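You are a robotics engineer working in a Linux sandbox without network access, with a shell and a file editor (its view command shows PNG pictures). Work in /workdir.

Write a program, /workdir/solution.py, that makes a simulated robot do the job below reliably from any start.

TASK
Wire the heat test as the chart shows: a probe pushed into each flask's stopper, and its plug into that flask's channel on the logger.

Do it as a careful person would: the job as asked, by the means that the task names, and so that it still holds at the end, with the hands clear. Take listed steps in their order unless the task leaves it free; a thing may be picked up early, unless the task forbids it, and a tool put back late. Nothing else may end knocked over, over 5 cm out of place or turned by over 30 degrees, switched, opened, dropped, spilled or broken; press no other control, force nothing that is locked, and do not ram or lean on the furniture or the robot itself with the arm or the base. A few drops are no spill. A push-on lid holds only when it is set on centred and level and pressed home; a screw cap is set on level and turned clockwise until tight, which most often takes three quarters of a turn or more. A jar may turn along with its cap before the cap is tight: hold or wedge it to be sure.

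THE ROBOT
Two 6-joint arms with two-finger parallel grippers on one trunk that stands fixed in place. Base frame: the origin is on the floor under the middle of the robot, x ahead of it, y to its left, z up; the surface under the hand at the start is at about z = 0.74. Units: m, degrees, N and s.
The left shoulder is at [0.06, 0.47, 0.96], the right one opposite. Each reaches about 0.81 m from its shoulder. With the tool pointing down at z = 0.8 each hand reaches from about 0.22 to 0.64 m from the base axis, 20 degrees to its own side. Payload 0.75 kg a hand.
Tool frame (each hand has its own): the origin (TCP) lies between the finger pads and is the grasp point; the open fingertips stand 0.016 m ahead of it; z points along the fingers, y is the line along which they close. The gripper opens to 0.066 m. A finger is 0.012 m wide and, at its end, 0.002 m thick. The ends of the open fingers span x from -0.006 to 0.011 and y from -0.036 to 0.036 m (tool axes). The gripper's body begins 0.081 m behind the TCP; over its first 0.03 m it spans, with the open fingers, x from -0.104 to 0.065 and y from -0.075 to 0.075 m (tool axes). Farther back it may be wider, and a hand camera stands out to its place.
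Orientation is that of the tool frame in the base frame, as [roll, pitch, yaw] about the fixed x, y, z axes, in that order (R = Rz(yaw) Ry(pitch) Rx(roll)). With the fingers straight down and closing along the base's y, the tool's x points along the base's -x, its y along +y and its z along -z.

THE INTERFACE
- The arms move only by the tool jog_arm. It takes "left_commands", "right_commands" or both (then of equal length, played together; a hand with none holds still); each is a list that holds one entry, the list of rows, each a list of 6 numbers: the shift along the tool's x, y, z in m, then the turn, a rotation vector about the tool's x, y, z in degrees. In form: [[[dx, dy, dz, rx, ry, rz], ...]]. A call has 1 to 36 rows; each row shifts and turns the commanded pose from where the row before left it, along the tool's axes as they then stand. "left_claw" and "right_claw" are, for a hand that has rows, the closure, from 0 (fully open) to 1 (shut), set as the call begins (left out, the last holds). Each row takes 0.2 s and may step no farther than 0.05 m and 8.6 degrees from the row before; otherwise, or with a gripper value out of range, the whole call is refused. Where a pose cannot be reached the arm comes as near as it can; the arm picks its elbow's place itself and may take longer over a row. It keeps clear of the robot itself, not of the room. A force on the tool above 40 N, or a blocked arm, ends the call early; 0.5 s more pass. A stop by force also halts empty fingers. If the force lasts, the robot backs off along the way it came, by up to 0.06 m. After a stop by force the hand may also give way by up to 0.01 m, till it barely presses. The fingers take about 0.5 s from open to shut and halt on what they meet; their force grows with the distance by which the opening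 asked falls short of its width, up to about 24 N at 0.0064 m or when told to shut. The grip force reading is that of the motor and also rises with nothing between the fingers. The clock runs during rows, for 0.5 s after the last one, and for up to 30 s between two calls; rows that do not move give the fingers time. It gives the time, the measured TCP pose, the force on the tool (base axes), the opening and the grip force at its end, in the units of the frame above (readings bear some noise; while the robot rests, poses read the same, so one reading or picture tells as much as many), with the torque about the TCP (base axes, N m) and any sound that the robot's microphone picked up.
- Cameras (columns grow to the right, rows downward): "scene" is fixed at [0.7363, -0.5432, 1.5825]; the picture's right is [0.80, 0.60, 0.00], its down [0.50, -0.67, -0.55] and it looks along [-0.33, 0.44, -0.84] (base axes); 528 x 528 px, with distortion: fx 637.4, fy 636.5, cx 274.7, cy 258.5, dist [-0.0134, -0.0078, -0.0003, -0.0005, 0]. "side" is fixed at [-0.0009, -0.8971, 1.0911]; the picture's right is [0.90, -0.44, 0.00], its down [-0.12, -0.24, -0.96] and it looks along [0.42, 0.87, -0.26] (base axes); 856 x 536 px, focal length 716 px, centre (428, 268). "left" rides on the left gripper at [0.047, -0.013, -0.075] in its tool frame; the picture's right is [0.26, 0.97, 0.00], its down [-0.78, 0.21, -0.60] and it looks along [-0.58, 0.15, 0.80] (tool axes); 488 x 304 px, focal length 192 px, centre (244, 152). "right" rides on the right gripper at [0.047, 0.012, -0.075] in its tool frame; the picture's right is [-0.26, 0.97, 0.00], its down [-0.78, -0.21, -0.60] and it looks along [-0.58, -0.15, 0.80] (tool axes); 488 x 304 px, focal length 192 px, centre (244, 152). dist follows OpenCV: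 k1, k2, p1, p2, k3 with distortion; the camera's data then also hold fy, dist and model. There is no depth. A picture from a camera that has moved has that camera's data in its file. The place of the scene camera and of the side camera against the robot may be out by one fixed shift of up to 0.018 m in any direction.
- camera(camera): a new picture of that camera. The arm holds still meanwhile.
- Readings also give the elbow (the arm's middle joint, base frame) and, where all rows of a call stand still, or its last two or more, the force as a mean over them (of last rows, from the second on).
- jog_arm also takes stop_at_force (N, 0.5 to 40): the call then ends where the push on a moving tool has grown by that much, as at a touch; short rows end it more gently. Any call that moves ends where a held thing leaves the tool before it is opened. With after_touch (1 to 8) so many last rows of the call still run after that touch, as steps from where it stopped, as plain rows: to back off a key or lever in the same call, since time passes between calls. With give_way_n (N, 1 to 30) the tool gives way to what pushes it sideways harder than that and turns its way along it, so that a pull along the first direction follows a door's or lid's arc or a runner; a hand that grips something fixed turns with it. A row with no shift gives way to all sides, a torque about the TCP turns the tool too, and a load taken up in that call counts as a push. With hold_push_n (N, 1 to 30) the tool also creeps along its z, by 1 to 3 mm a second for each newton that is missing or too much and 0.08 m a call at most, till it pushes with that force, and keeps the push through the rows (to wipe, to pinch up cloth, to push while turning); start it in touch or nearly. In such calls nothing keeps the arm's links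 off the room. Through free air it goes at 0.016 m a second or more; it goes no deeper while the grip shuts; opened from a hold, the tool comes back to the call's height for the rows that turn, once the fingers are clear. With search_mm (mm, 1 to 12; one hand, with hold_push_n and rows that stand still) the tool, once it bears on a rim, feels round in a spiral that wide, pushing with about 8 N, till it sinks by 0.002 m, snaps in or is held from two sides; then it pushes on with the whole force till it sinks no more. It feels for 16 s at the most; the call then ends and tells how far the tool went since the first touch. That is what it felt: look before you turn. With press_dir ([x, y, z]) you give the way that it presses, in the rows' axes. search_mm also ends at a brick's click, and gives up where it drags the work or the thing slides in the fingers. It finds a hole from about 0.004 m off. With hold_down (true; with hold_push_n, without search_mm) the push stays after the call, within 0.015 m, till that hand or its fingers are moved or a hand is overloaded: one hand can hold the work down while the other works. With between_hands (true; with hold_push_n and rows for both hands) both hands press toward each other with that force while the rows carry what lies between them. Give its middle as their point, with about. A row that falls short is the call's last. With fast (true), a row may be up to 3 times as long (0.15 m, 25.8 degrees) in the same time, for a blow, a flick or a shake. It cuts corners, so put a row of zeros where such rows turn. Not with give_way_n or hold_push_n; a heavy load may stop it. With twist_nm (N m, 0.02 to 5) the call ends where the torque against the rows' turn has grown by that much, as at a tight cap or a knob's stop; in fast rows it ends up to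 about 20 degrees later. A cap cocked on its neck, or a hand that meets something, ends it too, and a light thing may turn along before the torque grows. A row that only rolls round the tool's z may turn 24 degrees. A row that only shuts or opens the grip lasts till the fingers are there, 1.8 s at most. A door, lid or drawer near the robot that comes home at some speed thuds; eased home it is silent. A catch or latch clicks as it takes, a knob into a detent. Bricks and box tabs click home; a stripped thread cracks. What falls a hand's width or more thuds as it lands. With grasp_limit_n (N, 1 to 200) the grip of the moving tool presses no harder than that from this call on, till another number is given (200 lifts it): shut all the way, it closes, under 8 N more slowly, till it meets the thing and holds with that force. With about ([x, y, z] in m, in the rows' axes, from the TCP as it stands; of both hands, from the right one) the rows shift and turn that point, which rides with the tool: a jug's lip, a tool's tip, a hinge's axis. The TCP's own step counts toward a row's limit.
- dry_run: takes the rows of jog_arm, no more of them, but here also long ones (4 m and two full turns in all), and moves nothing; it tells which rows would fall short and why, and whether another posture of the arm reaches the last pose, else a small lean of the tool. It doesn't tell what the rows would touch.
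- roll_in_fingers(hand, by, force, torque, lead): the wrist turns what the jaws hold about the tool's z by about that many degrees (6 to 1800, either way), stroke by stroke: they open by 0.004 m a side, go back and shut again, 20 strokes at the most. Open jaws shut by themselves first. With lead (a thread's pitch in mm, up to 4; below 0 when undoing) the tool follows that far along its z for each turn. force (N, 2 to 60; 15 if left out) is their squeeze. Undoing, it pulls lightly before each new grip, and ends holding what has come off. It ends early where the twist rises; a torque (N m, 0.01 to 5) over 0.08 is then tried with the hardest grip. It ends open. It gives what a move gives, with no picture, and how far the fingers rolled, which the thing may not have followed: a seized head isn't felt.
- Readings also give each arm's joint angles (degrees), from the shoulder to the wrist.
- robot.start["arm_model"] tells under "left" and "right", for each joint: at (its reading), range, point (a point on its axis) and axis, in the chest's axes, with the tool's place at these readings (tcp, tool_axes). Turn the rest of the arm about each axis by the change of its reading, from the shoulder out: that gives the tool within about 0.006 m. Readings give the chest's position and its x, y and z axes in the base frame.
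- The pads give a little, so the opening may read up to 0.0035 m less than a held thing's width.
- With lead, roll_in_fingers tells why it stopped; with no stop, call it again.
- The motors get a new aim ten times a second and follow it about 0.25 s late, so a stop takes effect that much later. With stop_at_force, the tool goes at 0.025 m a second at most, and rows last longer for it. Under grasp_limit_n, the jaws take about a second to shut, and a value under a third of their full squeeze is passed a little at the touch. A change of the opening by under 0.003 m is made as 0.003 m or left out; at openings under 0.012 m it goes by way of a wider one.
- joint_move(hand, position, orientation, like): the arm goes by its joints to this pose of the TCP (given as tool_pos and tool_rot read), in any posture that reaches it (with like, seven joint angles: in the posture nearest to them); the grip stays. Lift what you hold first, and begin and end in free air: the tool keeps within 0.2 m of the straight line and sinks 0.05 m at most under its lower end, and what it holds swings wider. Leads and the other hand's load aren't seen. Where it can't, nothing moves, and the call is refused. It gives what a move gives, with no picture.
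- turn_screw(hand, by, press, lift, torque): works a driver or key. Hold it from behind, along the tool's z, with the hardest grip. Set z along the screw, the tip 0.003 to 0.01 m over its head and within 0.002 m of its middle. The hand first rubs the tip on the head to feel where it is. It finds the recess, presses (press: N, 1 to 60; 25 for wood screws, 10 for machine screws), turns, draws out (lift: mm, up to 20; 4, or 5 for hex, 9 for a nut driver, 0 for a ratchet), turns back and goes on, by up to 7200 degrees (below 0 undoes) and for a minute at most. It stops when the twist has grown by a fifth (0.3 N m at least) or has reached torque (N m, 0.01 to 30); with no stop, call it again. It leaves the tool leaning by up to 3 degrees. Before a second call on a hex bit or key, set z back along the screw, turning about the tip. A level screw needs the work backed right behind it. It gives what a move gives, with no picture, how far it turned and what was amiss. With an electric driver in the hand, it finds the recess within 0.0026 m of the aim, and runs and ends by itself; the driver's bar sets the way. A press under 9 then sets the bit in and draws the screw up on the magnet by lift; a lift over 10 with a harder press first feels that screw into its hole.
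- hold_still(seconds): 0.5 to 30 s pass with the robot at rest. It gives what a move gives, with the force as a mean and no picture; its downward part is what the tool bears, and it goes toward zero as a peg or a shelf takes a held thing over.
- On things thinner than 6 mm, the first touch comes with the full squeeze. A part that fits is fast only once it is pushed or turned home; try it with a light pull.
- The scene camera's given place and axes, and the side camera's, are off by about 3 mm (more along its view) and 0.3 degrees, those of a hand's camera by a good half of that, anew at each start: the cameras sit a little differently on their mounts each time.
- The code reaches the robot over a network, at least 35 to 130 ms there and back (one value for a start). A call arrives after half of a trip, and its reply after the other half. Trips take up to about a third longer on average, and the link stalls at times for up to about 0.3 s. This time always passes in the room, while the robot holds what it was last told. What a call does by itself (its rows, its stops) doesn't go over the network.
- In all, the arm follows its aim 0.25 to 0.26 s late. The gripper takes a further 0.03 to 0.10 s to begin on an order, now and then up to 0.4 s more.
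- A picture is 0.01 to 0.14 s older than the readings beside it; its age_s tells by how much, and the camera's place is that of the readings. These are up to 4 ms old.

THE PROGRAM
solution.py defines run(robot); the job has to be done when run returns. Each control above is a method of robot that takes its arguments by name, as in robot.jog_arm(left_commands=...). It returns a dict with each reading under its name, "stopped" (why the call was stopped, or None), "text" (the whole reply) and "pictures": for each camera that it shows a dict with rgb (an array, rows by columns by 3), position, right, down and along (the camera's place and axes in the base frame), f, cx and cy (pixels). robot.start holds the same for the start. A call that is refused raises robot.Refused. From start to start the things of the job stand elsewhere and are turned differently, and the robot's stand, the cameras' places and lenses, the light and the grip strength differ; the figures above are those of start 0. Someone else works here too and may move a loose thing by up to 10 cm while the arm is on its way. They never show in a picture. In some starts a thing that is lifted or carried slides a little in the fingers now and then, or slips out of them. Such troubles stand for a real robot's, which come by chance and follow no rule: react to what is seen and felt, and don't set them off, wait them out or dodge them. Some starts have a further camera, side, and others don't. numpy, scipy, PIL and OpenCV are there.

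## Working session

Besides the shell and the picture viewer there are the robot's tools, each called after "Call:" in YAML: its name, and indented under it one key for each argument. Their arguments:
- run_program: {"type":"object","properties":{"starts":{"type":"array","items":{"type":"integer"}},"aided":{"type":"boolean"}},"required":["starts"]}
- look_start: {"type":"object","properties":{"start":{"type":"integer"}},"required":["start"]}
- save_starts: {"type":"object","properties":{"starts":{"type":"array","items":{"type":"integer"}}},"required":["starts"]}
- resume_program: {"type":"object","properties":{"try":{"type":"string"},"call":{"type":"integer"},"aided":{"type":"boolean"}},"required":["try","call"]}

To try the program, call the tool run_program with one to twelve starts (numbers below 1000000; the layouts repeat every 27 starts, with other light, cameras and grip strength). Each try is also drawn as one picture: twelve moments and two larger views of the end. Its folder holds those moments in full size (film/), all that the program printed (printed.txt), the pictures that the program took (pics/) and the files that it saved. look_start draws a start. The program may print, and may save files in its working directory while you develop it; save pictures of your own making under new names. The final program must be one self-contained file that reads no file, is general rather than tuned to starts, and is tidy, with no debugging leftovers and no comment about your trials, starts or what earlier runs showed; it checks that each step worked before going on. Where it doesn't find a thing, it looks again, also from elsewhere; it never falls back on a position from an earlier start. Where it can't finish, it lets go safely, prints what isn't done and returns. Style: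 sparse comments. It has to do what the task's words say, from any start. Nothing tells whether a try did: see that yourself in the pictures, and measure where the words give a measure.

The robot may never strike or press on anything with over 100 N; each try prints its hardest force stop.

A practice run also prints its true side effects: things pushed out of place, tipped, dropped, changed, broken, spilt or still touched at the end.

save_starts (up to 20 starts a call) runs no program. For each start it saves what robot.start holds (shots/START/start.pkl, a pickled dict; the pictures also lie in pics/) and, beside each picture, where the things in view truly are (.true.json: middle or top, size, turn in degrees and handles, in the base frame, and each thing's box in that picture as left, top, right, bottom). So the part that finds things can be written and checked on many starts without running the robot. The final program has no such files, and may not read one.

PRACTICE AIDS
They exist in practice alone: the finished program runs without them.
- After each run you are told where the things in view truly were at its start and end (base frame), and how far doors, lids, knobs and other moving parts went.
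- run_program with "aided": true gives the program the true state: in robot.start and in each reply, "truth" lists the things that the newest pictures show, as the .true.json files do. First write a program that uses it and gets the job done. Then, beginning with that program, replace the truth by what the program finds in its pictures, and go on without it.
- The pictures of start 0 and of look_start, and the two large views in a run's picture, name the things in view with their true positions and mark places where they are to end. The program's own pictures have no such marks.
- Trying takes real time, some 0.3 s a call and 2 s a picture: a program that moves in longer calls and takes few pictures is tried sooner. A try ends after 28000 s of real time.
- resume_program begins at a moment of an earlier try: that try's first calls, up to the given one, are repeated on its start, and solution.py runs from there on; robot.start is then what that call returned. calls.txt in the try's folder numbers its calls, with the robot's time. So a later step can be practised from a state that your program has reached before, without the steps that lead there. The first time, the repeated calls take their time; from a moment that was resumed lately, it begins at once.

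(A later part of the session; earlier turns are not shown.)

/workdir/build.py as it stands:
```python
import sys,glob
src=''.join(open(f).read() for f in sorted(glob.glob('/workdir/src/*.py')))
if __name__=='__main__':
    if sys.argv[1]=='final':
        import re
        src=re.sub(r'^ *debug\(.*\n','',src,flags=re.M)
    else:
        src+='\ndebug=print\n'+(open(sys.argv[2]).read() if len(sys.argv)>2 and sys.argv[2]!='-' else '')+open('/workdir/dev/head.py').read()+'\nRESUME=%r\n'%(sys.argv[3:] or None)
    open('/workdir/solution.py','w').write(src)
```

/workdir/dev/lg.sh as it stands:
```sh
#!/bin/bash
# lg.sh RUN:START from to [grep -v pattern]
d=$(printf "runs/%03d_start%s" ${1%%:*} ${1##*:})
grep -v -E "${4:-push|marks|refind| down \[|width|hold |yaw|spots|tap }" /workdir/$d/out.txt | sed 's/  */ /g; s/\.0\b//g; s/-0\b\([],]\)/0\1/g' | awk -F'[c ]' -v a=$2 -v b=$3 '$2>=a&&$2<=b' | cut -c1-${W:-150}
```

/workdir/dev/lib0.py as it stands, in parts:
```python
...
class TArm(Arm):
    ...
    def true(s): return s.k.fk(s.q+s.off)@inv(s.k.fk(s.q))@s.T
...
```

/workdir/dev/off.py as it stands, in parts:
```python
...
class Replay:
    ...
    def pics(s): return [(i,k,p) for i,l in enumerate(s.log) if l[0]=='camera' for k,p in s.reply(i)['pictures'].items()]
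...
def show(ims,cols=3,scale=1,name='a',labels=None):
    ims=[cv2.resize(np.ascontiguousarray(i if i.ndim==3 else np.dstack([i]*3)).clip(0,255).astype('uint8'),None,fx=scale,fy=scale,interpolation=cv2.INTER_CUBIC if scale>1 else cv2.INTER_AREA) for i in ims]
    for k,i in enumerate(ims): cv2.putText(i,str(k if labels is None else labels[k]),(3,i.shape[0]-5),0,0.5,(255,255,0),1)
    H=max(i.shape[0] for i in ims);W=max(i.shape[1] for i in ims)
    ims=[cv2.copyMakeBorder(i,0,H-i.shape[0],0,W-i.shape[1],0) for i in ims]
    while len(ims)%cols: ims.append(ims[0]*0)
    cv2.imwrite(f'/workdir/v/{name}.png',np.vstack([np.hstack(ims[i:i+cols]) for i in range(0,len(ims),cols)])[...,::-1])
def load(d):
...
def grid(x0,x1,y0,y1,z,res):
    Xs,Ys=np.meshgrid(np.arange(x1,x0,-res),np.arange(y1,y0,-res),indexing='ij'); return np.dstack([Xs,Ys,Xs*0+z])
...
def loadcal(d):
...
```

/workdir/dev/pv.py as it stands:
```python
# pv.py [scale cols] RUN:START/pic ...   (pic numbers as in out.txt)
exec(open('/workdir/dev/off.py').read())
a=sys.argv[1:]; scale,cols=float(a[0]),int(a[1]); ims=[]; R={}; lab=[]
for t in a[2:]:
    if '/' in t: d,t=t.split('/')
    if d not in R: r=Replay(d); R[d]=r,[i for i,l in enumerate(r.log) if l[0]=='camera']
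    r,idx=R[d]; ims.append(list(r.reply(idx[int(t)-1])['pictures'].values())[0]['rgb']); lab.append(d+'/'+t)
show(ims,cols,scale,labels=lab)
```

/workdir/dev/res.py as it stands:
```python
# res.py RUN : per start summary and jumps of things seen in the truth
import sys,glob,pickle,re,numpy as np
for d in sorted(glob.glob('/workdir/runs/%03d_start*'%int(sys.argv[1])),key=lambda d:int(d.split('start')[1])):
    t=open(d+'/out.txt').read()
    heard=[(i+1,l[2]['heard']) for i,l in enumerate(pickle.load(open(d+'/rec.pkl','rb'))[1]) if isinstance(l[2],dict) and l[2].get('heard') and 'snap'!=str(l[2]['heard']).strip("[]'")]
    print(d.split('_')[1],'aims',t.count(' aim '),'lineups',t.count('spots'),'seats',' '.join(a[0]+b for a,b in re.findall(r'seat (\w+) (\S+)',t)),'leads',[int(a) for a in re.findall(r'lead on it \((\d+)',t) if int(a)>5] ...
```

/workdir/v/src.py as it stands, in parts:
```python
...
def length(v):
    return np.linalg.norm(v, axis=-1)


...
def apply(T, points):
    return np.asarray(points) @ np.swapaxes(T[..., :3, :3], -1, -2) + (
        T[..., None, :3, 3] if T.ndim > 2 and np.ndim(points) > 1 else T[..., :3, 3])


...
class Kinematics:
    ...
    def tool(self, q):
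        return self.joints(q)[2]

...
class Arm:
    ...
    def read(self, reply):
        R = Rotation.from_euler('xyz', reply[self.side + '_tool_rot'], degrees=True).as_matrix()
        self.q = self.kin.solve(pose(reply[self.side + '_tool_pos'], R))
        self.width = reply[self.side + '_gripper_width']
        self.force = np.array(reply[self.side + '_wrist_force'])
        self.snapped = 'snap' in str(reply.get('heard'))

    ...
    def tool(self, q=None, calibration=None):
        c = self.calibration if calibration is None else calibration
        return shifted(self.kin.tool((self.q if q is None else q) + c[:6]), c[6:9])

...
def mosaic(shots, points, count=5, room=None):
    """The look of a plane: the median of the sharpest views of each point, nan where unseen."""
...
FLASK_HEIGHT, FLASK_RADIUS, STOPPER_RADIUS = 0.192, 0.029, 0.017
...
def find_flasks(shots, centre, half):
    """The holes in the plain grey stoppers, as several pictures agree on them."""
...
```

View /workdir/v/a.png

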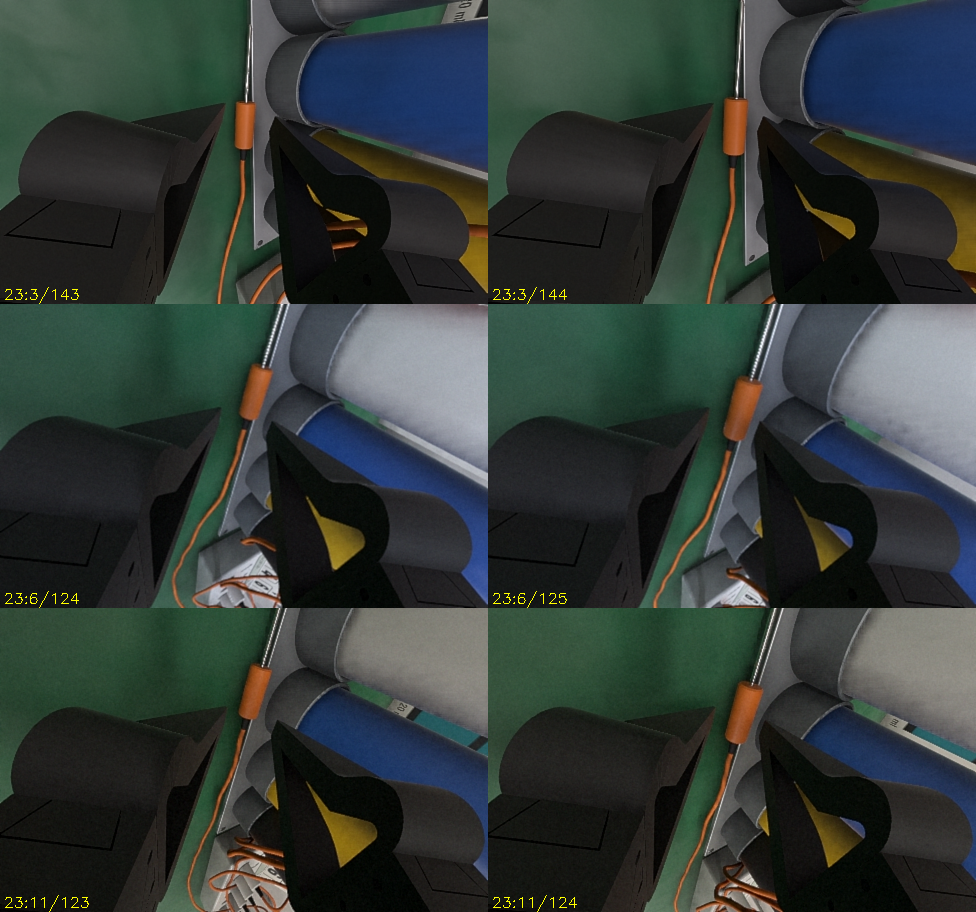

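```bash
cd /workdir && cat > dev/t21.py <<'E'
exec(open('/workdir/dev/off.py').read())
for d,c0,c1 in (('23:3',758,766),('23:6',850,856),('23:11',654,660)):
    r,arms,shots=loadcal(d); a=arms[0]
    for i in range(c0,c1):
        if r.log[i][0]=='camera': continue
        a.read(r.log[i][2]); T=a.tool()
        w=a.width
        tips=apply(T,np.array([[0.002,w/2,0.016],[0.002,-w/2,0.016]]))
        print(d,i+1,tips.round(4).tolist(),a.force,round(w,4),r.log[i][2]['stopped'] and 'STOP')
E
python3 dev/t21.py; ls shots | head -50; cat shots/3/pics/*scene*.true.json | python3 -c "
import json,sys
for t in json.load(sys.stdin): print(str(t)[:260])" | head -40
```

```text
23:3 759 [[0.499, 0.2919, 0.773], [0.4765, 0.2997, 0.7604]] [-3.8  2.1  1.3] 0.0269 None
23:3 761 [[0.5093, 0.289, 0.7576], [0.4869, 0.2966, 0.7449]] [-2.7  1.4  3.7] 0.0269 None
23:3 762 [[0.5105, 0.2889, 0.757], [0.4876, 0.2968, 0.744]] [-12.8   4.8  14.8] 0.0275 None
23:3 763 [[0.5111, 0.2887, 0.7569], [0.4879, 0.2968, 0.7439]] [-21.7   9.3  26.8] 0.0278 None
23:3 764 [[0.5112, 0.2883, 0.757], [0.4887, 0.2962, 0.7445]] [-2.   0.3 -0.2] 0.0269 STOP
23:3 765 [[0.5144, 0.2872, 0.7594], [0.488, 0.2966, 0.7445]] [ 2.5 -1.5  0.8] 0.0317 None
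23:3 766 [[0.4961, 0.2947, 0.7926], [0.4693, 0.3042, 0.7779]] [ 4.4 -2.3 -3.9] 0.032 None
23:6 852 [[0.4849, 0.2925, 0.766], [0.4627, 0.2934, 0.7509]] [-3.   1.4  2.3] 0.0268 None
23:6 854 [[0.496, 0.2907, 0.7564], [0.4738, 0.2915, 0.7409]] [-13.    5.4  14.4] 0.027 None
23:6 855 [[0.497, 0.2895, 0.7563], [0.4753, 0.2906, 0.741]] [ 1.5 -0.6  1.3] 0.0266 STOP
23:6 856 [[0.5005, 0.2893, 0.7592], [0.475, 0.2906, 0.741]] [ 2.6 -1.3  0.9] 0.0314 None
23:11 656 [[0.5012, 0.2296, 0.7569], [0.4792, 0.2302, 0.7416]] [-8.   4.4  6.5] 0.0268 None
23:11 657 [[0.5037, 0.2287, 0.7569], [0.4817, 0.2293, 0.7415]] [-14.4   7.3  16.3] 0.0268 None
23:11 658 [[0.5046, 0.2282, 0.7572], [0.4823, 0.229, 0.7414]] [-23.7  10.2  25.8] 0.0273 None
23:11 659 [[0.5048, 0.2279, 0.7571], [0.4829, 0.2287, 0.7417]] [-12.1   6.2  13.9] 0.0268 STOP
23:11 660 [[0.508, 0.2279, 0.7597], [0.4826, 0.2288, 0.7416]] [0.6 0.4 0.4] 0.0312 None
0
1
10
11
12
13
14
15
16
17
18
19
2
20
21
22
23
24
25
26
3
4
5
6
7
8
9
time_s
things
```

```bash
cd /workdir && python3 -c "
import json
d=json.load(open('shots/3/pics/000_scene.true.json'))
for t in d['things']: print(str(t)[:230])" | grep -v -i "lead\|plug\|probe" | head -30; for s in 3 6 11; do grep "table" runs/023_start$s/out.txt | cut -c1-100; done; cat > dev/t22.py <<'E'
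exec(open('/workdir/dev/off.py').read())
for d in ('23:3','23:6','23:11'):
    r,arms,shots=loadcal(d)
    with contextlib.redirect_stdout(io.StringIO()):
        holes=find_flasks(shots[:26],np.array([0.54,0.22,0.74+FLASK_HEIGHT]),(0.16,0.36))
    print(d,np.array(sorted(holes,key=lambda h:h[1])).round(4).tolist())
E
python3 dev/t22.py
```

```text
{'name': 'test flask', 'centre': [0.545, 0.384, 0.839], 'size': [0.058, 0.058, 0.186], 'yaw': -90.0, 'tilt': 0, 'foot_top_z': [0.746, 0.932], 'box': [271, 362, 312, 425]}
[c56 p26] table 0.7419547701566249 wiring [[0, 1, 2, 3, 5], [3, 1, 4, 0, 2]] [[[0.268, 0.429], [0.38
[c56 p26] table 0.7391416743654233 wiring [[0, 2, 3, 4, 5], [3, 4, 0, 1, 2]] [[[0.268, 0.378], [0.35
[c56 p26] table 0.7415181171772283 wiring [[0, 1, 2, 3, 5], [3, 1, 4, 0, 2]] [[[0.319, 0.355], [0.27
23:3 [[0.5506, 0.1816, 0.9346], [0.5511, 0.2477, 0.9345], [0.5512, 0.3141, 0.9347], [0.5509, 0.3803, 0.9354], [0.5508, 0.4464, 0.9359]]
23:6 [[0.5422, 0.1368, 0.9324], [0.5421, 0.2029, 0.9323], [0.5418, 0.2689, 0.9322], [0.5418, 0.335, 0.9318], [0.5412, 0.4009, 0.932]]
23:11 [[0.5456, 0.0858, 0.9337], [0.5458, 0.1514, 0.9334], [0.5464, 0.2173, 0.9333], [0.5467, 0.2832, 0.933], [0.5469, 0.3495, 0.933]]
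```

```bash
cd /workdir && cat > dev/t23.py <<'E'
# t23.py RUN:START name : history of a thing in the truth
exec(open('/workdir/dev/off.py').read())
r=Replay(sys.argv[1]); last=None; n=0; names=set()
for i,(name,kw,rep) in enumerate(r.log):
    n+=name=='camera'
    if not isinstance(rep,dict): continue
    t=rep.get('truth')
    if not t: continue
    things=t['things'] if isinstance(t,dict) and 'things' in t else t
    if isinstance(things,dict): things=sum([v if isinstance(v,list) else v.get('things',[]) for v in things.values()],[])
    for th in things:
        names.add(th['name'])
        if sys.argv[2] in th['name']:
            k=(tuple(th.get('centre',th.get('top'))),th.get('yaw'))
            if k!=last: print(i+1,n,th['name'],k)
            last=k
print(names)
E
python3 dev/t23.py 23:5 "temperature logger" | head -30; dev/lg.sh 23:5 56 720 'push|marks|refind| down \[|width|hold |yaw|tap |chamfer|aim|pin |swing|lead on' | head -90
```

```text
1 0 temperature logger ((0.542, -0.136, 0.765), -99.0)
114 36 temperature logger ((0.542, -0.137, 0.765), -99.0)
115 36 temperature logger ((0.541, -0.136, 0.765), -99.0)
174 47 temperature logger ((0.542, -0.136, 0.765), -99.0)
241 58 temperature logger ((0.542, -0.135, 0.765), -99.0)
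261 63 temperature logger ((0.542, -0.136, 0.765), -99.0)
262 63 temperature logger ((0.539, -0.136, 0.765), -100.0)
263 63 temperature logger ((0.539, -0.137, 0.765), -100.0)
264 63 temperature logger ((0.538, -0.137, 0.765), -100.0)
281 66 temperature logger ((0.539, -0.14, 0.765), -99.0)
289 69 temperature logger ((0.523, -0.135, 0.765), -107.0)
290 69 temperature logger ((0.517, -0.13, 0.766), -110.0)
291 69 temperature logger ((0.516, -0.13, 0.765), -111.0)
{'test flask', 'probe lead', 'temperature logger', 'temperature probe', 'logger plug'}
[c56 p26] calibration 3961 2016 0.12637093733645816 
[c56 p26] [[ 0.2339 0.2019 -0.1143 -1.2255 0.4152 0.3798 0.0572 0.0034 -0.0076 -0.7351 -1.2776 2.4243 0.095 -0.0755 -0.0371]
[c56 p26] socket row 0.5028618
[c56 p26] holes [0.175, 0.175, 0.171, 0.168, 0.163, 0.088, 0.072, 0.059]
[c56 p26] chart [0.97 0.99 0.99 0.98 0.99] 0.17 0.31
[c56 p26] table 0.739064695610963 wiring [[0, 1, 2, 3, 5], [3, 1, 4, 0, 2]] [[[0.299, 0.284], [0.261, 0.404], [0.36, 0.368], [0.459, 0.319], [0.399, 0
[c58 p27] scan probe 1 looks; {0: [0, 0], 1: [0, 0], 2: [0, 0], 3: [1, -1], 4: [0, 0]} 5
[c60 p28] scan plug 1 looks; {0: [0, -1], 1: [0, 0], 2: [0, -2], 3: [0, 0], 4: [0, 0]} 5
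[c60 p28] plans 9 6
[c60 p28] == grasp plug 1 [ 0.3952 -0.2419] [ 0. -1.] [38. 0. 0.]
[c72 p31] scan probe 1 looks; {0: [0, 0], 1: [0, 0], 2: [0, 0], 3: [0, 0], 4: [1, -31]} 5
[c72 p31] partner {1: 4}
[c83 p35] spots [[2.7, 0.6], [2.6, -0.9], [2.8, 0.2]]
[c97 p36] mouth [-2.8 -0.2 0.3] shift 0.3
[c121 p37] seat True 0.8
[c123 p38] scan probe 1 looks; {0: [0, 0], 1: [0, 0], 2: [0, 0], 3: [0, 0], 4: [12, 5]} 5
[c125 p39] scan plug 1 looks; {0: [0, 0], 2: [0, 0], 3: [2, 1], 4: [0, 0]} 4
[c125 p39] plans 4 6
[c125 p39] == grasp plug 0 [ 0.3544 -0.2802] [-0.02 -1. ] [41. 0. 0.]
[c137 p42] scan probe 1 looks; {0: [0, 0], 1: [0, 0], 2: [1, -29], 3: [0, 0], 4: [0, 0]} 5
[c137 p42] partner {1: 4, 0: 2}
[c148 p46] spots [[1.2, -0.4], [0.3, -1], [1, -0.4]]
[c159 p47] mouth [-2.6 0.4 0.4] shift 0.3
[c183 p48] seat True 0.8
[c185 p49] scan probe 1 looks; {0: [0, 0], 1: [0, 0], 2: [13, -1], 3: [0, 0], 4: [1, 0]} 5
[c187 p50] scan plug 1 looks; {2: [0, 0], 3: [0, 0], 4: [0, 0]} 3
[c187 p50] plans 8 12
[c187 p50] == grasp plug 2 [ 0.2614 -0.3411] [-0.08 -1. ] [41. 0. 0.]
[c199 p53] scan probe 1 looks; {0: [-1, -29], 1: [0, 0], 2: [0, 0], 3: [0, 0], 4: [0, 0]} 5
[c199 p53] partner {1: 4, 0: 2, 2: 0}
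[c211 p57] spots [[0.4, 0.4], [-1, 0.3], [0.3, 0]]
[c223 p58] mouth [-1.6 -0.2 -0.5] shift 0.3
[c245 p59] seat True 0.8
[c247 p60] scan probe 1 looks; {0: [7, -16], 1: [0, 0], 2: [1, 0], 3: [0, 0], 4: [0, 0]} 5
[c250 p61] scan plug 1 looks; {3: [-1, -2], 4: [-1, -1]} 2
[c250 p61] plans None 6
[c250 p61] == grasp plug 3 [ 0.4998 -0.3329] [ 0.03 -1. ] [20. 0. 0.]
[c261 p63] lay down plug 3 [ 0.48 -0.34] [ 0.87 -0.5 ]
[c269 p64] scan plug 1 looks; {3: [6, -10], 4: [1, 1]} 2
[c269 p64] == grasp plug 3 [ 0.4855 -0.3498] [ 0.43 -0.9 ] [38. 0. 0.]
[c285 p68] scan probe 2 looks; {0: [1, 0], 1: [0, 0], 2: [2, 0], 3: [33, -43], 4: [0, 0]} 5
[c285 p68] partner {1: 4, 0: 2, 2: 0, 3: 3}
[c298 p72] spots [[0.1, 3.2], [-0.5, 3.6], [0.3, 3.5]]
[c309 p73] mouth [ 1.9 1.5 -0.2] shift 0.3
[c380 p76] spots [[0, 3.3], [-0.1, 4.2], [0.1, 3.5]]
[c391 p77] mouth [ 1.8 1.3 -0.2] shift 0.3
[c462 p80] spots [[-0.3, 3.6], [0.8, 3.3], [0, 3.2]]
[c475 p81] mouth [ 1.6 0.8 -0.1] shift 0
[c545 p84] spots [[-0.3, 3.5], [-0.2, 4.8], [-0.4, 3.2]]
[c558 p85] mouth [ 2. 0.8 -0.4] shift 0.3
[c627 p88] spots [[-0.1, 3.3], [0.1, 3.2], [0.4, 3.4]]
[c638 p89] mouth [ 2.1 0.9 -0.3] shift 0.3
[c697 p89] Trying again with the plug for socket 4: a plug did not find its opening.
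[c697 p89] lay down plug 3 [ 0.46 -0.38] [ 0.5 -0.87]
[c707 p90] scan plug 1 looks; {3: [-4, 10], 4: [0, 0]} 2
[c707 p90] plans 29 6
[c707 p90] == grasp plug 3 [ 0.456 -0.3698] [ 0.03 -1. ] [41. -8. 6.]
[c713 p92] Trying again with the plug for socket 4: the right arm was stopped (stopped in row 3 (right hand): the force on the tool passed its limit a
[c718 p93] scan plug 1 looks; {3: [0, -2], 4: [0, 0]} 2
[c718 p93] plans 35 6
[c718 p93] == grasp plug 3 [ 0.4563 -0.3702] [ 0.02 -1. ] [20. 0. 0.]
```

```bash
cd /workdir && python3 dev/pv.py 1 2 23:5/61 63 64 66 69 72 && cp v/a.png v/b.png && python3 - <<'E'
import cv2,numpy as np
a=cv2.imread('/workdir/shots/5/pics/000_scene.png')
a=cv2.resize(a[130:500,30:500],None,fx=2,fy=2,interpolation=cv2.INTER_CUBIC)
cv2.imwrite('/workdir/v/a.png',a)
E
```

```text
(no output)
```

View /workdir/v/a.png

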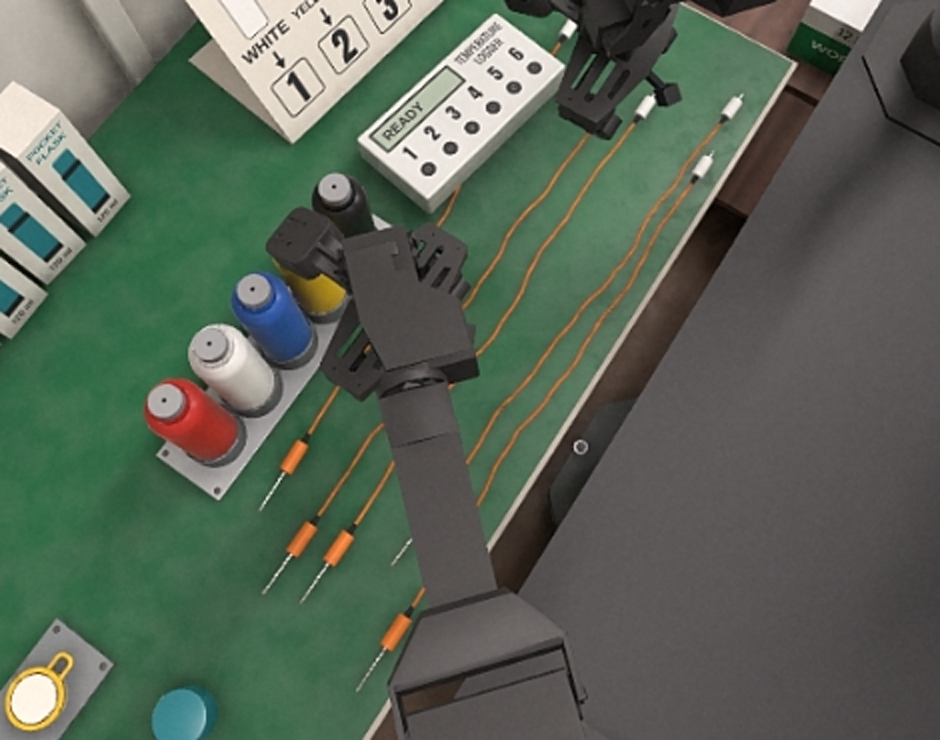

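View /workdir/v/b.png

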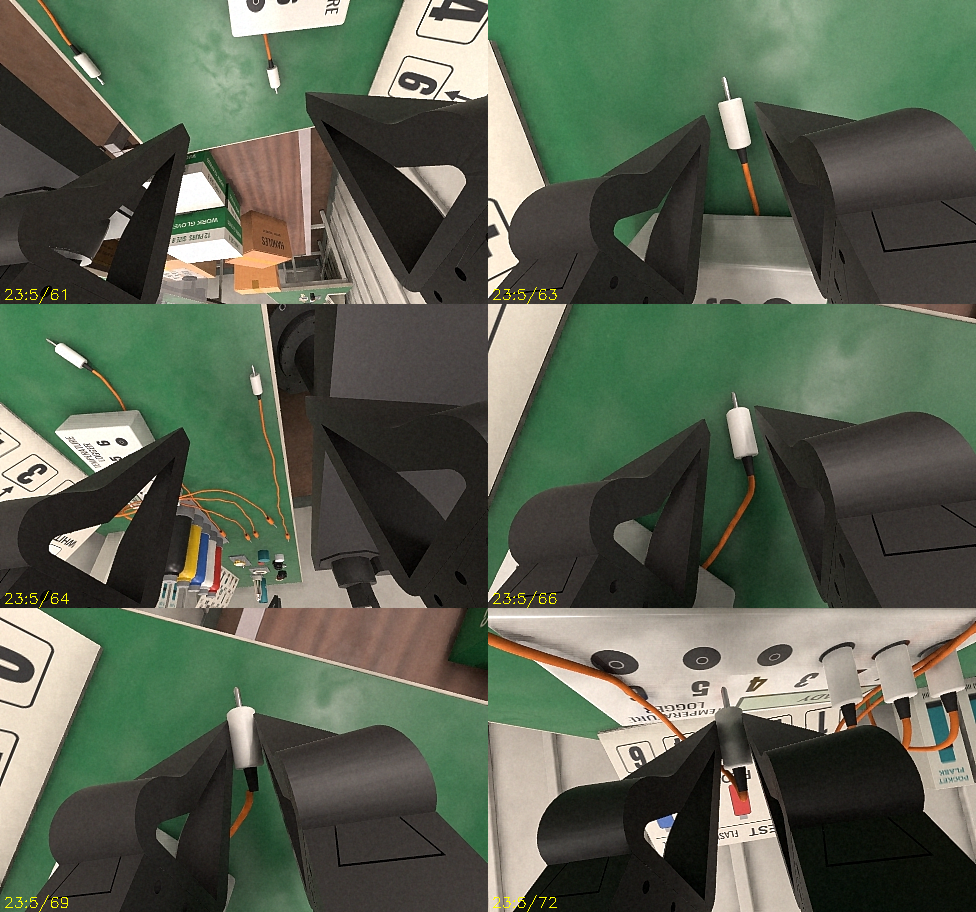

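```bash
cd /workdir && cat > dev/t24.py <<'E'
import json,glob,numpy as np
for s in range(27):
    th={}
    for f in glob.glob(f'shots/{s}/pics/*.true.json'):
        for t in json.load(open(f))['things']: th[(t['name'],tuple(t.get('centre',t.get('top'))))]=t
    lg=[t for (n,c),t in th.items() if n=='temperature logger']
    plugs=sorted([c[:2] for (n,c) in th if n=='logger plug']); probes=sorted([c[:2] for (n,c) in th if n=='temperature probe'])
    if not lg: print(s,'no logger'); continue
    l=lg[0]; a=np.radians(l['yaw']); u=np.array([np.cos(a),np.sin(a)]); v=np.array([-u[1],u[0]]); c=np.array(l['centre'][:2]); sx,sy=l['size'][:2]
    corners=np.array([c+i*u*sx/2+j*v*sy/2 for i in(-1,1) for j in(-1,1)]); fr=corners[np.argsort(corners[:,0])[:2]]
    fl=[c for (n,c) in th if n=='test flask']
    print(s,'front corners',fr.round(3).tolist(),'plugs x',[round(p[0],2) for p in plugs],'last',plugs[-1],probes[-1],'rack',fl and fl[0][0], l['size'] if s==0 else '')
E
python3 dev/t24.py
```

```text
0 no logger
1 no logger
2 no logger
3 no logger
4 no logger
5 no logger
6 no logger
7 front corners [[0.438, 0.076], [0.451, -0.174]] plugs x [0.22, 0.26, 0.28, 0.32, 0.35] last (0.346, -0.238) (0.369, 0.429) rack [] 
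8 no logger
9 front corners [[0.484, 0.023], [0.502, -0.227]] plugs x [0.25, 0.3, 0.36, 0.4, 0.45] last (0.449, -0.309) (0.478, 0.357) rack [] 
10 no logger
11 no logger
12 no logger
13 no logger
14 no logger
15 no logger
16 no logger
17 no logger
18 front corners [[0.424, 0.016], [0.432, -0.234]] plugs x [0.2, 0.32, 0.34, 0.39, 0.43] last (0.433, -0.36) (0.427, 0.307) rack [] 
19 no logger
20 no logger
21 no logger
22 no logger
23 no logger
24 no logger
25 no logger
26 no logger
```

```bash
cd /workdir && cat > dev/t25.py <<'E'
exec(open('/workdir/dev/off.py').read())
ims=[]
for s in range(27):
    st=pickle.load(open(f'shots/{s}/start.pkl','rb')); p=st['pictures']['scene']
    P=grid(0.16,0.64,-0.56,0.2,0.742,0.0026)
    L=(P-p['position'])@np.c_[p['right'],p['down'],p['along']]
    uv=(L[...,:2]/L[...,2:]*p['f']+[p['cx'],p['cy']]).astype('float32')
    ims.append(cv2.remap(np.asarray(p['rgb']),uv,None,cv2.INTER_CUBIC))
show(ims,4)
E
python3 dev/t25.py
```

```text
(no output)
```

View /workdir/v/a.png

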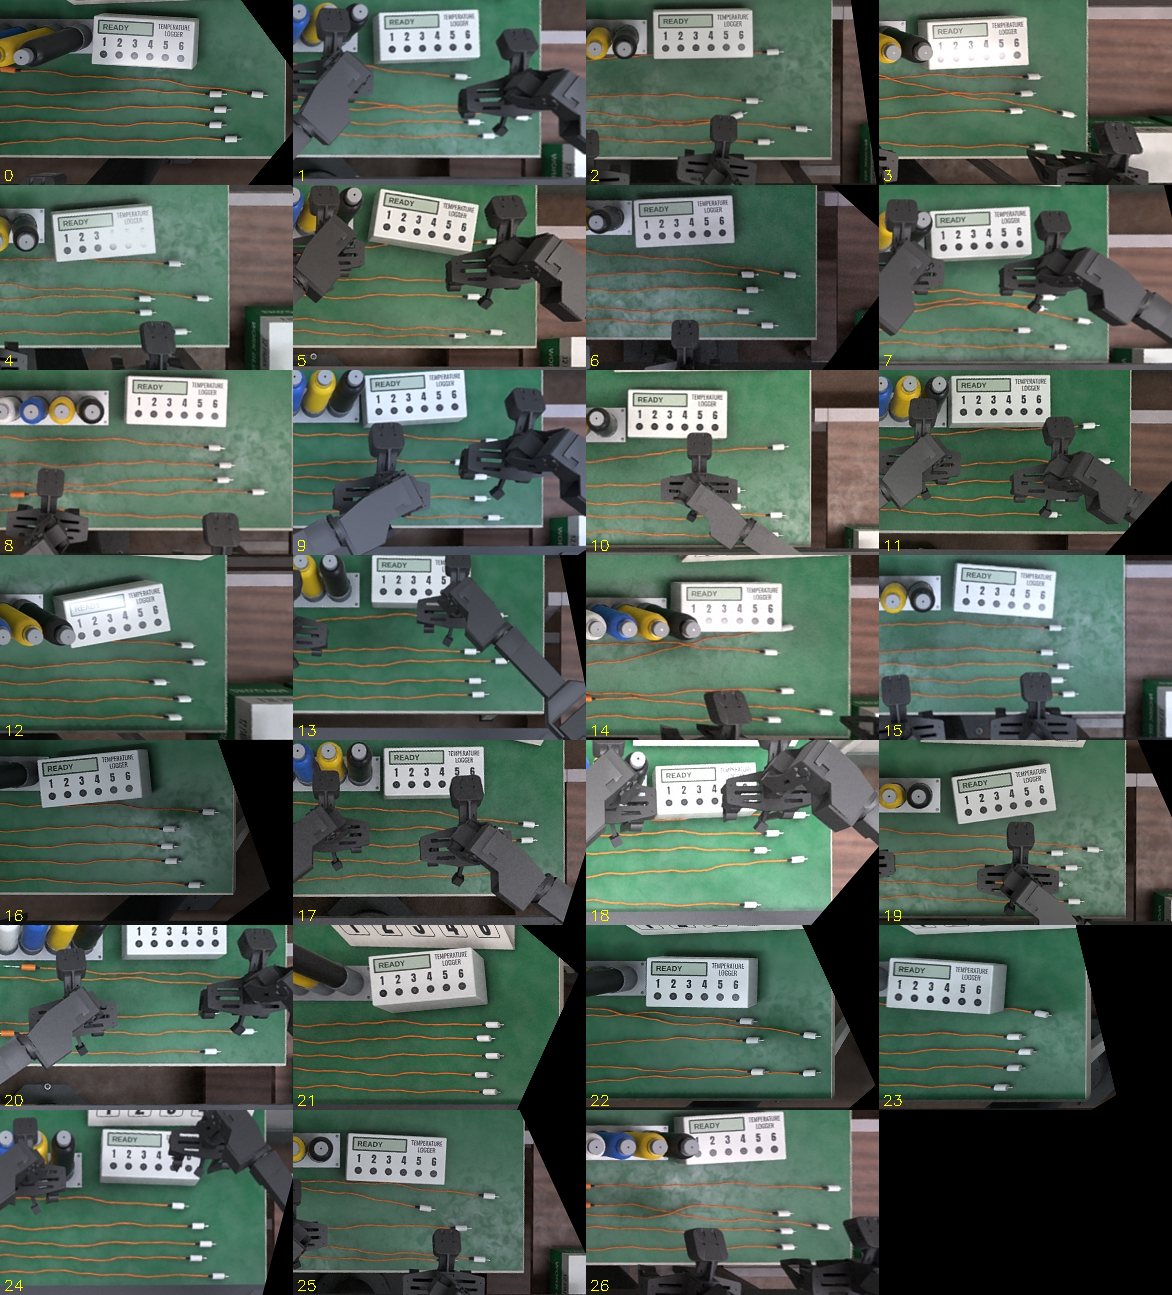

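```bash
cd /workdir && dev/lg.sh 23:7 56 480 'push|marks|refind| down \[|width|hold |yaw|tap |chamfer|aim|pin |swing|lead on|spots|mouth|calib|\[\[ ' | head -50; cat > dev/t26.py <<'E'
# t26.py RUN:START name : changes of sets of things in the truth
exec(open('/workdir/dev/off.py').read())
r=Replay(sys.argv[1]); known=[]; n=0; c0,c1=int(sys.argv[3]),int(sys.argv[4])
for i,(name,kw,rep) in enumerate(r.log):
    n+=name=='camera'
    if not isinstance(rep,dict) or not rep.get('truth'): continue
    t=rep['truth']; things=t['things'] if isinstance(t,dict) and 'things' in t else t
    if isinstance(things,dict): things=sum([v if isinstance(v,list) else v.get('things',[]) for v in things.values()],[])
    P=[np.array(th['centre']) for th in things if sys.argv[2] in th['name']]
    new=[p for p in P if not any(length(p-k)<0.008 for k in known)]
    if new and c0<=i<=c1: print(i+1,n,[p.tolist() for p in new])
    known+=new
E
python3 dev/t26.py 23:7 plug 0 300 | head -50
```

```text
[c56 p26] socket row 0.4924295
[c56 p26] holes [0.179, 0.179, 0.177, 0.173, 0.14, 0.087, 0.077, 0.074]
[c56 p26] chart [0.97 0.96 0.95 0.96 0.99] 0.22 0.33
[c56 p26] table 0.7420966036837697 wiring [[0, 1, 2, 3, 5], [3, 1, 4, 0, 2]] [[[0.229, 0.378], [0.267, 0.448], [0.314, 0.434], [0.374, 0.407], [0.314,
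[c64 p30] scan probe 4 looks; {0: [0, 0], 1: [0, 0], 2: [0, 0], 3: [0, 0], 4: [46, -98]} 5
[c66 p31] scan plug 1 looks; {0: [0, 0], 1: [0, 0], 2: [0, -1], 3: [0, 0], 4: [0, 0]} 5
[c66 p31] plans 4 6
[c66 p31] == grasp plug 1 [ 0.3201 -0.2109] [-0.09 -1. ] [41. 0. 0.]
[c80 p34] scan probe 1 looks; {0: [0, 0], 1: [0, 0], 2: [3, -28], 3: [0, 0], 4: [-2, -27]} 5
[c83 p35] scan probe 1 looks; {0: [0, 0], 1: [0, 0], 2: [0, -29], 3: [0, 0], 4: [-7, -27]} 5
[c86 p36] scan probe 1 looks; {0: [0, 0], 1: [0, 0], 2: [1, -30], 3: [0, 0], 4: [-3, -30]} 5
[c89 p37] scan probe 1 looks; {0: [0, 0], 1: [0, 0], 2: [0, -28], 3: [0, 0], 4: [0, -2]} 5
[c89 p37] partner {1: 2}
[c141 p43] seat True 0.8
[c190 p66] scan probe 23 looks; {0: [0, 0], 1: [0, -1], 2: [33, -17], 3: [0, -1], 4: None} 4
[c196 p69] scan plug 3 looks; {0: [0, 0], 2: None, 3: [0, 0], 4: [0, 0]} 3
[c196 p69] plans 4 6
[c196 p69] == grasp plug 0 [ 0.3472 -0.2396] [-0.05 -1. ] [41. 0. 0.]
[c247 p91] scan probe 20 looks; {0: [0, -1], 1: [0, 0], 2: [1, -23], 3: [2, -32], 4: [165, 254]} 5
[c293 p113] scan probe 22 looks; {0: [0, 0], 1: [0, 0], 2: [1, -1], 3: [0, -27], 4: None} 4
[c317 p124] scan probe 11 looks; {0: [0, 0], 1: [0, 0], 2: [0, 1], 3: [0, -28], 4: [-166, -608]} 5
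[c332 p131] scan probe 7 looks; {0: [0, 1], 1: [0, 1], 2: [-3, -26], 3: [0, -30], 4: [8, 267]} 5
[c332 p131] partner {1: 2, 0: 3}
[c380 p137] seat True -1
[c401 p147] scan probe 10 looks; {0: [0, 0], 1: [0, -1], 2: [1, -7], 3: [25, -105], 4: [1, -6]} 5
[c445 p168] scan plug 21 looks; {2: None, 3: [0, 0], 4: [0, 0]} 2
[c445 p168] Trying again with the plug for socket 3: a plug was not found.
[c449 p170] scan probe 2 looks; {0: [0, 0], 1: [0, 1], 2: [0, 0], 3: [0, -1], 4: [0, -1]} 5
1 0 [[0.218, -0.267, 0.747], [0.261, -0.173, 0.747], [0.319, -0.209, 0.747], [0.285, -0.328, 0.747], [0.346, -0.238, 0.747]]
77 33 [[0.319, -0.209, 0.77]]
78 33 [[0.32, -0.238, 0.769], [0.278, -0.353, 0.748]]
81 34 [[0.321, -0.266, 0.769], [0.266, -0.376, 0.749]]
84 35 [[0.322, -0.296, 0.772], [0.256, -0.399, 0.748]]
87 36 [[0.322, -0.323, 0.772]]
90 37 [[0.323, -0.324, 0.812]]
92 38 [[0.377, -0.153, 0.867], [0.27, -0.423, 0.724]]
93 38 [[0.437, 0.047, 1.063]]
94 38 [[0.429, 0.021, 0.841], [0.273, -0.425, 0.708]]
97 39 [[0.424, 0.053, 0.835]]
99 40 [[0.445, 0.023, 0.824]]
101 41 [[0.468, 0.042, 0.824]]
113 42 [[0.466, 0.049, 0.828]]
118 42 [[0.466, 0.046, 0.817]]
130 42 [[0.466, 0.047, 0.809]]
206 71 [[0.346, -0.239, 0.762]]
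207 71 [[0.277, -0.431, 0.678], [0.346, -0.269, 0.759]]
248 91 [[0.347, -0.296, 0.758]]
294 113 [[0.348, -0.324, 0.759]]
```

```bash
cd /workdir && cat > dev/t27.py <<'E'
import sys,glob,re
for d in sorted(glob.glob('/workdir/runs/%03d_start*'%int(sys.argv[1])),key=lambda d:int(d.split('start')[1])):
    out=[]; tug=False
    for l in open(d+'/out.txt'):
        if '== grasp plug' in l: tug=True; out.append('|')
        if 'swing' in l: tug=False
        if '== grasp probe' in l: break
        m=re.search(r'scan probe \d+ looks; (\{.*\})',l)
        if m:
            v=eval(m.group(1)); s=','.join(f'{k}:{"?" if x is None else "%d/%d"%tuple(x)}' for k,x in v.items() if x is None or abs(x[0])+abs(x[1])>5)
            out.append(('T' if tug else 'after')+'('+s+')')
    print(d.split('_')[1],' '.join(out)[:420])
E
python3 dev/t27.py 23
```

```text
start1 after() | T(2:1/-30) after(2:21/-4,3:-2/-49) | T(3:5/19) T(3:5/-31) after(3:23/-5) | T(1:1/-28) after(1:14/-25) | T(0:1/-30) | | after(0:26/-42,4:-12/-147)
start2 after() | T(3:1/-30) after(3:13/6) | T(1:2/-30) after(1:6/-29) | T(2:-2/-28) after() | T(0:3/-29) | | after(0:5/-33,4:16/-55)
start3 after() | T(1:2/-30) after(1:15/21) | T(2:2/-31) after(2:23/-15) | T(3:-6/-30) after(3:33/-6) | | T(4:4/-33) | after(0:8/-66,4:13/-35)
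start4 after() | T(2:0/-30) after(2:13/4) | T(3:2/-30) after(3:22/-19) | T(2:?,4:1/-30) after(4:29/0) | T(1:2/-29,2:?) | after(0:18/-88,1:22/-58,2:?)
start5 after() | T(4:1/-31) after(4:12/5) | T(2:1/-29) after(2:13/-1) | T(0:-1/-29) after(0:7/-16) | | T(3:33/-43) | | | | | | | | | | | | | | | | T(3:-4/-149)
start6 after() | T(3:2/-30) after(3:16/8) | T(4:-1/-29) after(4:23/1) | T(1:1/-29) after(1:13/-31) | T(2:1/-31) | after(0:23/-90,1:5/1,2:13/-72)
start7 after(4:46/-98) | T(2:3/-28,4:-2/-27) T(2:0/-29,4:-7/-27) T(2:1/-30,4:-3/-30) T(2:0/-28) after(2:33/-17,4:?) | T(2:1/-23,3:2/-32,4:165/254) T(3:0/-27,4:?) T(3:0/-28,4:-166/-608) T(2:-3/-26,3:0/-30,4:8/267) after(2:1/-7,3:25/-105,4:1/-6) after() | T() T() T() T() T() T() T() T() T() T() T() T() T() T() T() T() T() T() T() T() T() T() T()
start8 after() | T(3:0/-30) after(3:12/0) | T(4:1/-32) after(4:8/-5) | T(2:2/-38) after(2:3/-23) | T(1:3/-31) | after(0:10/-118)
start9 after() | T(4:1/-33) after(4:16/12) | T(3:1/-32) after(3:9/-9) | T(2:2/-28) after(2:13/-1) | T(1:1/-30) | after(0:13/-76,1:9/-22)
start11 after() | T(3:2/-30) after(3:9/9) | T(2:1/-31) after(2:10/1) | | T(4:28/-51) T(4:-1/-30) after() | T(0:2/-29) | after(0:5/-24,1:20/-118)
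```

```bash
cd /workdir && cat > dev/t28.py <<'E'
# t28.py RUN:START  pics... : table top mosaics
exec(open('/workdir/dev/off.py').read())
r,arms,shots=loadcal(sys.argv[1]); ims=[]
P=grid(0.17,0.55,-0.48,0.56,0.744,0.001)
for spec in sys.argv[2:]:
    ks=eval(spec); ims.append(np.nan_to_num(mosaic([shots[k-1] for k in ks],P,3)))
show(ims,1)
E
python3 dev/t28.py 23:7 "range(1,27)" "[37,36]" "range(44,70)"
```

```text
(no output)
```

View /workdir/v/a.png

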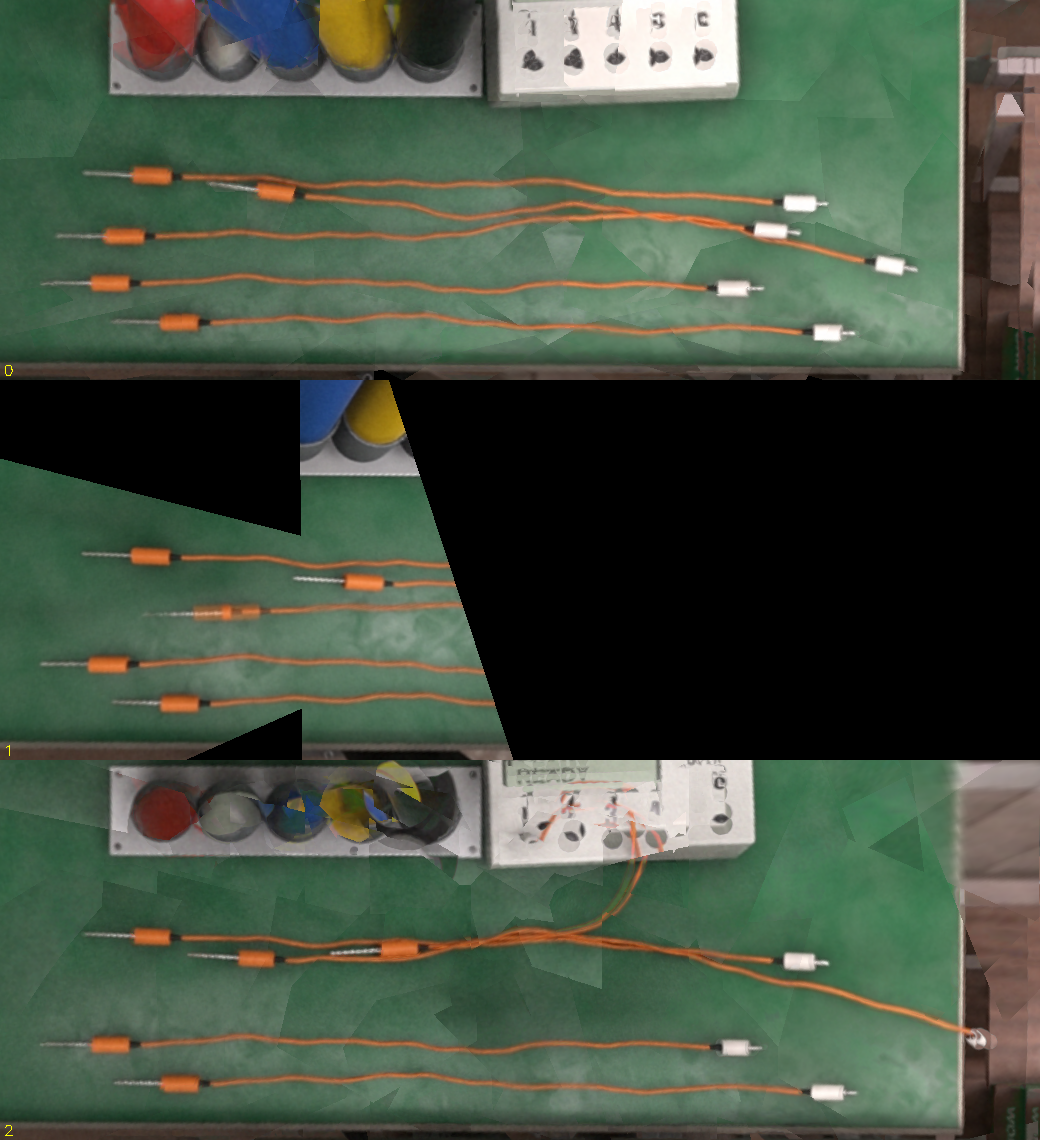

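```bash
cd /workdir && grep -E "width" runs/023_start7/out.txt | head -3; python3 dev/res.py 23; for s in 1 4; do echo; grep -E "seat|lead on|== grasp plug" runs/023_start$s/out.txt | cut -c1-60 | head -42 | tr '\n' ';' | sed 's/  */ /g'; done
```

```text
[c76 p33] width 0.0127
[c205 p71] width 0.0127
[c1486 p683] width 0.0127
start1 aims 45 lineups 16 seats F3.5 T3.5 T1.3 T1.0 T2.5 T2.5 F6.2 T0.3 T0.8 T0.3 T0.5 T0.5 T0.5 leads [69, 38, 40, 23, 30, 32, 18, 49] looks [5] shift [1.5, 1.5] []
start2 aims 21 lineups 11 seats T0.0 T0.0 T0.0 T0.0 T0.3 T0.8 T0.8 T2.0 T1.8 T1.0 T1.3 leads [] looks [] shift [] []
start3 aims 18 lineups 10 seats T0.3 T0.0 T-0.3 T-0.3 T0.0 T1.0 T1.3 T0.3 T1.0 T0.8 leads [] looks [23] shift [] []
start4 aims 16 lineups 10 seats T0.3 F2.8 F2.8 T2.5 T-1.3 F5.2 T0.0 T0.0 T0.5 T0.3 T0.5 T0.3 T0.5 leads [] looks [11, 4, 11, 4, 5, 4] shift [-1.3] []
start5 aims 38 lineups 11 seats T0.8 T0.8 T0.8 T1.0 T0.8 T0.8 leads [] looks [] shift [] []
start6 aims 20 lineups 10 seats T0.8 T1.3 F6.5 F6.0 T1.3 F6.5 T1.5 T1.5 F6.7 T1.3 T1.8 T0.8 T0.8 T0.8 T0.3 T0.3 leads [] looks [] shift [] []
start7 aims 4 lineups 4 seats T0.8 T-1.0 T0.8 T1.0 leads [] looks [4, 23, 20, 22, 11, 7, 10, 21, 16, 21, 20, 21, 21, 20, 20, 20, 21, 21, 20, 20, 20, 20, 21, 20, 20, 20, 20, 20, 21, 20, 21] shift [] []
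start8 aims 34 lineups 14 seats T0.8 T1.0 T1.3 T1.0 F7.2 T1.5 T1.3 T1.3 T1.0 T0.5 T1.3 T0.8 leads [] looks [] shift [] []
start9 aims 53 lineups 14 seats T1.5 T1.3 T1.5 T1.3 T1.5 T1.3 T1.5 T1.5 T1.3 T1.3 T0.3 T0.8 T0.8 T0.8 leads [] looks [] shift [] []
start11 aims 17 lineups 11 seats T0.3 T0.3 T0.0 T-0.3 T-0.3 T0.8 T0.8 T0.3 T0.3 T0.3 leads [] looks [] shift [] []

[c60 p28] == grasp plug 0 [ 0.3498 -0.2839] [-0.01 -1. ] [4;[c83 p35] lead on it (69, 159);[c158 p37] seat False 3.5;[c180 p38] seat True 3.5;[c192 p44] == grasp plug 4 [ 0.3221 -0.3989] [-0.18 -0.98] [;[c218 p52] lead on it (0, 0);[c268 p54] seat True 1.3;[c272 p56] == grasp plug 2 [ 0.309 -0.2713] [-0.01 -1. ] [;[c296 p63] lead on it (0, 87);[c385 p65] seat True 1.0;[c389 p67] == grasp plug 1 [ 0.2732 -0.311 ] [-0.03 -1. ] [;[c412 p74] lead on it (38, 134);[c491 p78] lead on it (40, 135);[c567 p82] lead on it (23, 92);[c655 p86] lead on it (30, 121);[c673 p90] lead on it (32, 154);[c696 p92] == grasp plug 1 [ 0.2746 -0.3035] [-0.07 -1. ] [;[c716 p98] lead on it (18, 125);[c790 p102] lead on it (49, 143);[c836 p104] seat True 2.5;[c856 p105] seat True 2.5;[c859 p106] == grasp plug 3 [ 0.4277 -0.239 ] [-0.11 -0.99] ;[c881 p112] lead on it (0, 0);[c914 p114] seat False 6.2;[c932 p115] seat True 0.3;[c958 p124] lead on it (0, 0);[c1003 p126] seat True 0.8;[c1024 p133] lead on it (0, 0);[c1065 p135] seat True 0.3;[c1089 p142] lead on it (0, 0);[c1131 p144] seat True 0.5;[c1153 p151] lead on it (0, 0);[c1197 p153] seat True 0.5;[c1217 p160] lead on it (0, 0);[c1268 p162] seat True 0.5;
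[c60 p28] == grasp plug 0 [ 0.3535 -0.3239] [-0.07 -1. ] [4;[c83 p35] lead on it (0, 0);[c118 p37] seat True 0.3;[c122 p39] == grasp plug 3 [ 0.3518 -0.1739] [-0.01 -1. ] [;[c145 p46] lead on it (0, 0);[c184 p48] seat False 2.8;[c203 p49] seat False 2.8;[c222 p50] seat True 2.5;[c246 p62] == grasp plug 2 [ 0.4422 -0.2518] [-0.05 -1. ] [;[c275 p72] lead on it (0, 25);[c342 p74] seat True -1.3;[c366 p86] == grasp plug 4 [ 0.3165 -0.1766] [ 0.02 -1. ] [;[c397 p96] lead on it (0, 0);[c437 p98] seat False 5.2;[c454 p99] seat True 0.0;[c456 p100] == grasp plug 1 [ 0.2666 -0.2682] [ 0.02 -1. ] ;[c479 p106] lead on it (0, 0);[c512 p108] seat True 0.0;[c542 p119] lead on it (0, 0);[c586 p121] seat True 0.5;[c614 p131] lead on it (0, 0);[c677 p133] seat True 0.3;[c698 p140] lead on it (0, 0);[c748 p142] seat True 0.5;[c770 p149] lead on it (0, 0);[c811 p151] seat True 0.3;[c867 p164] lead on it (0, 0);[c908 p166] seat True 0.5;
```

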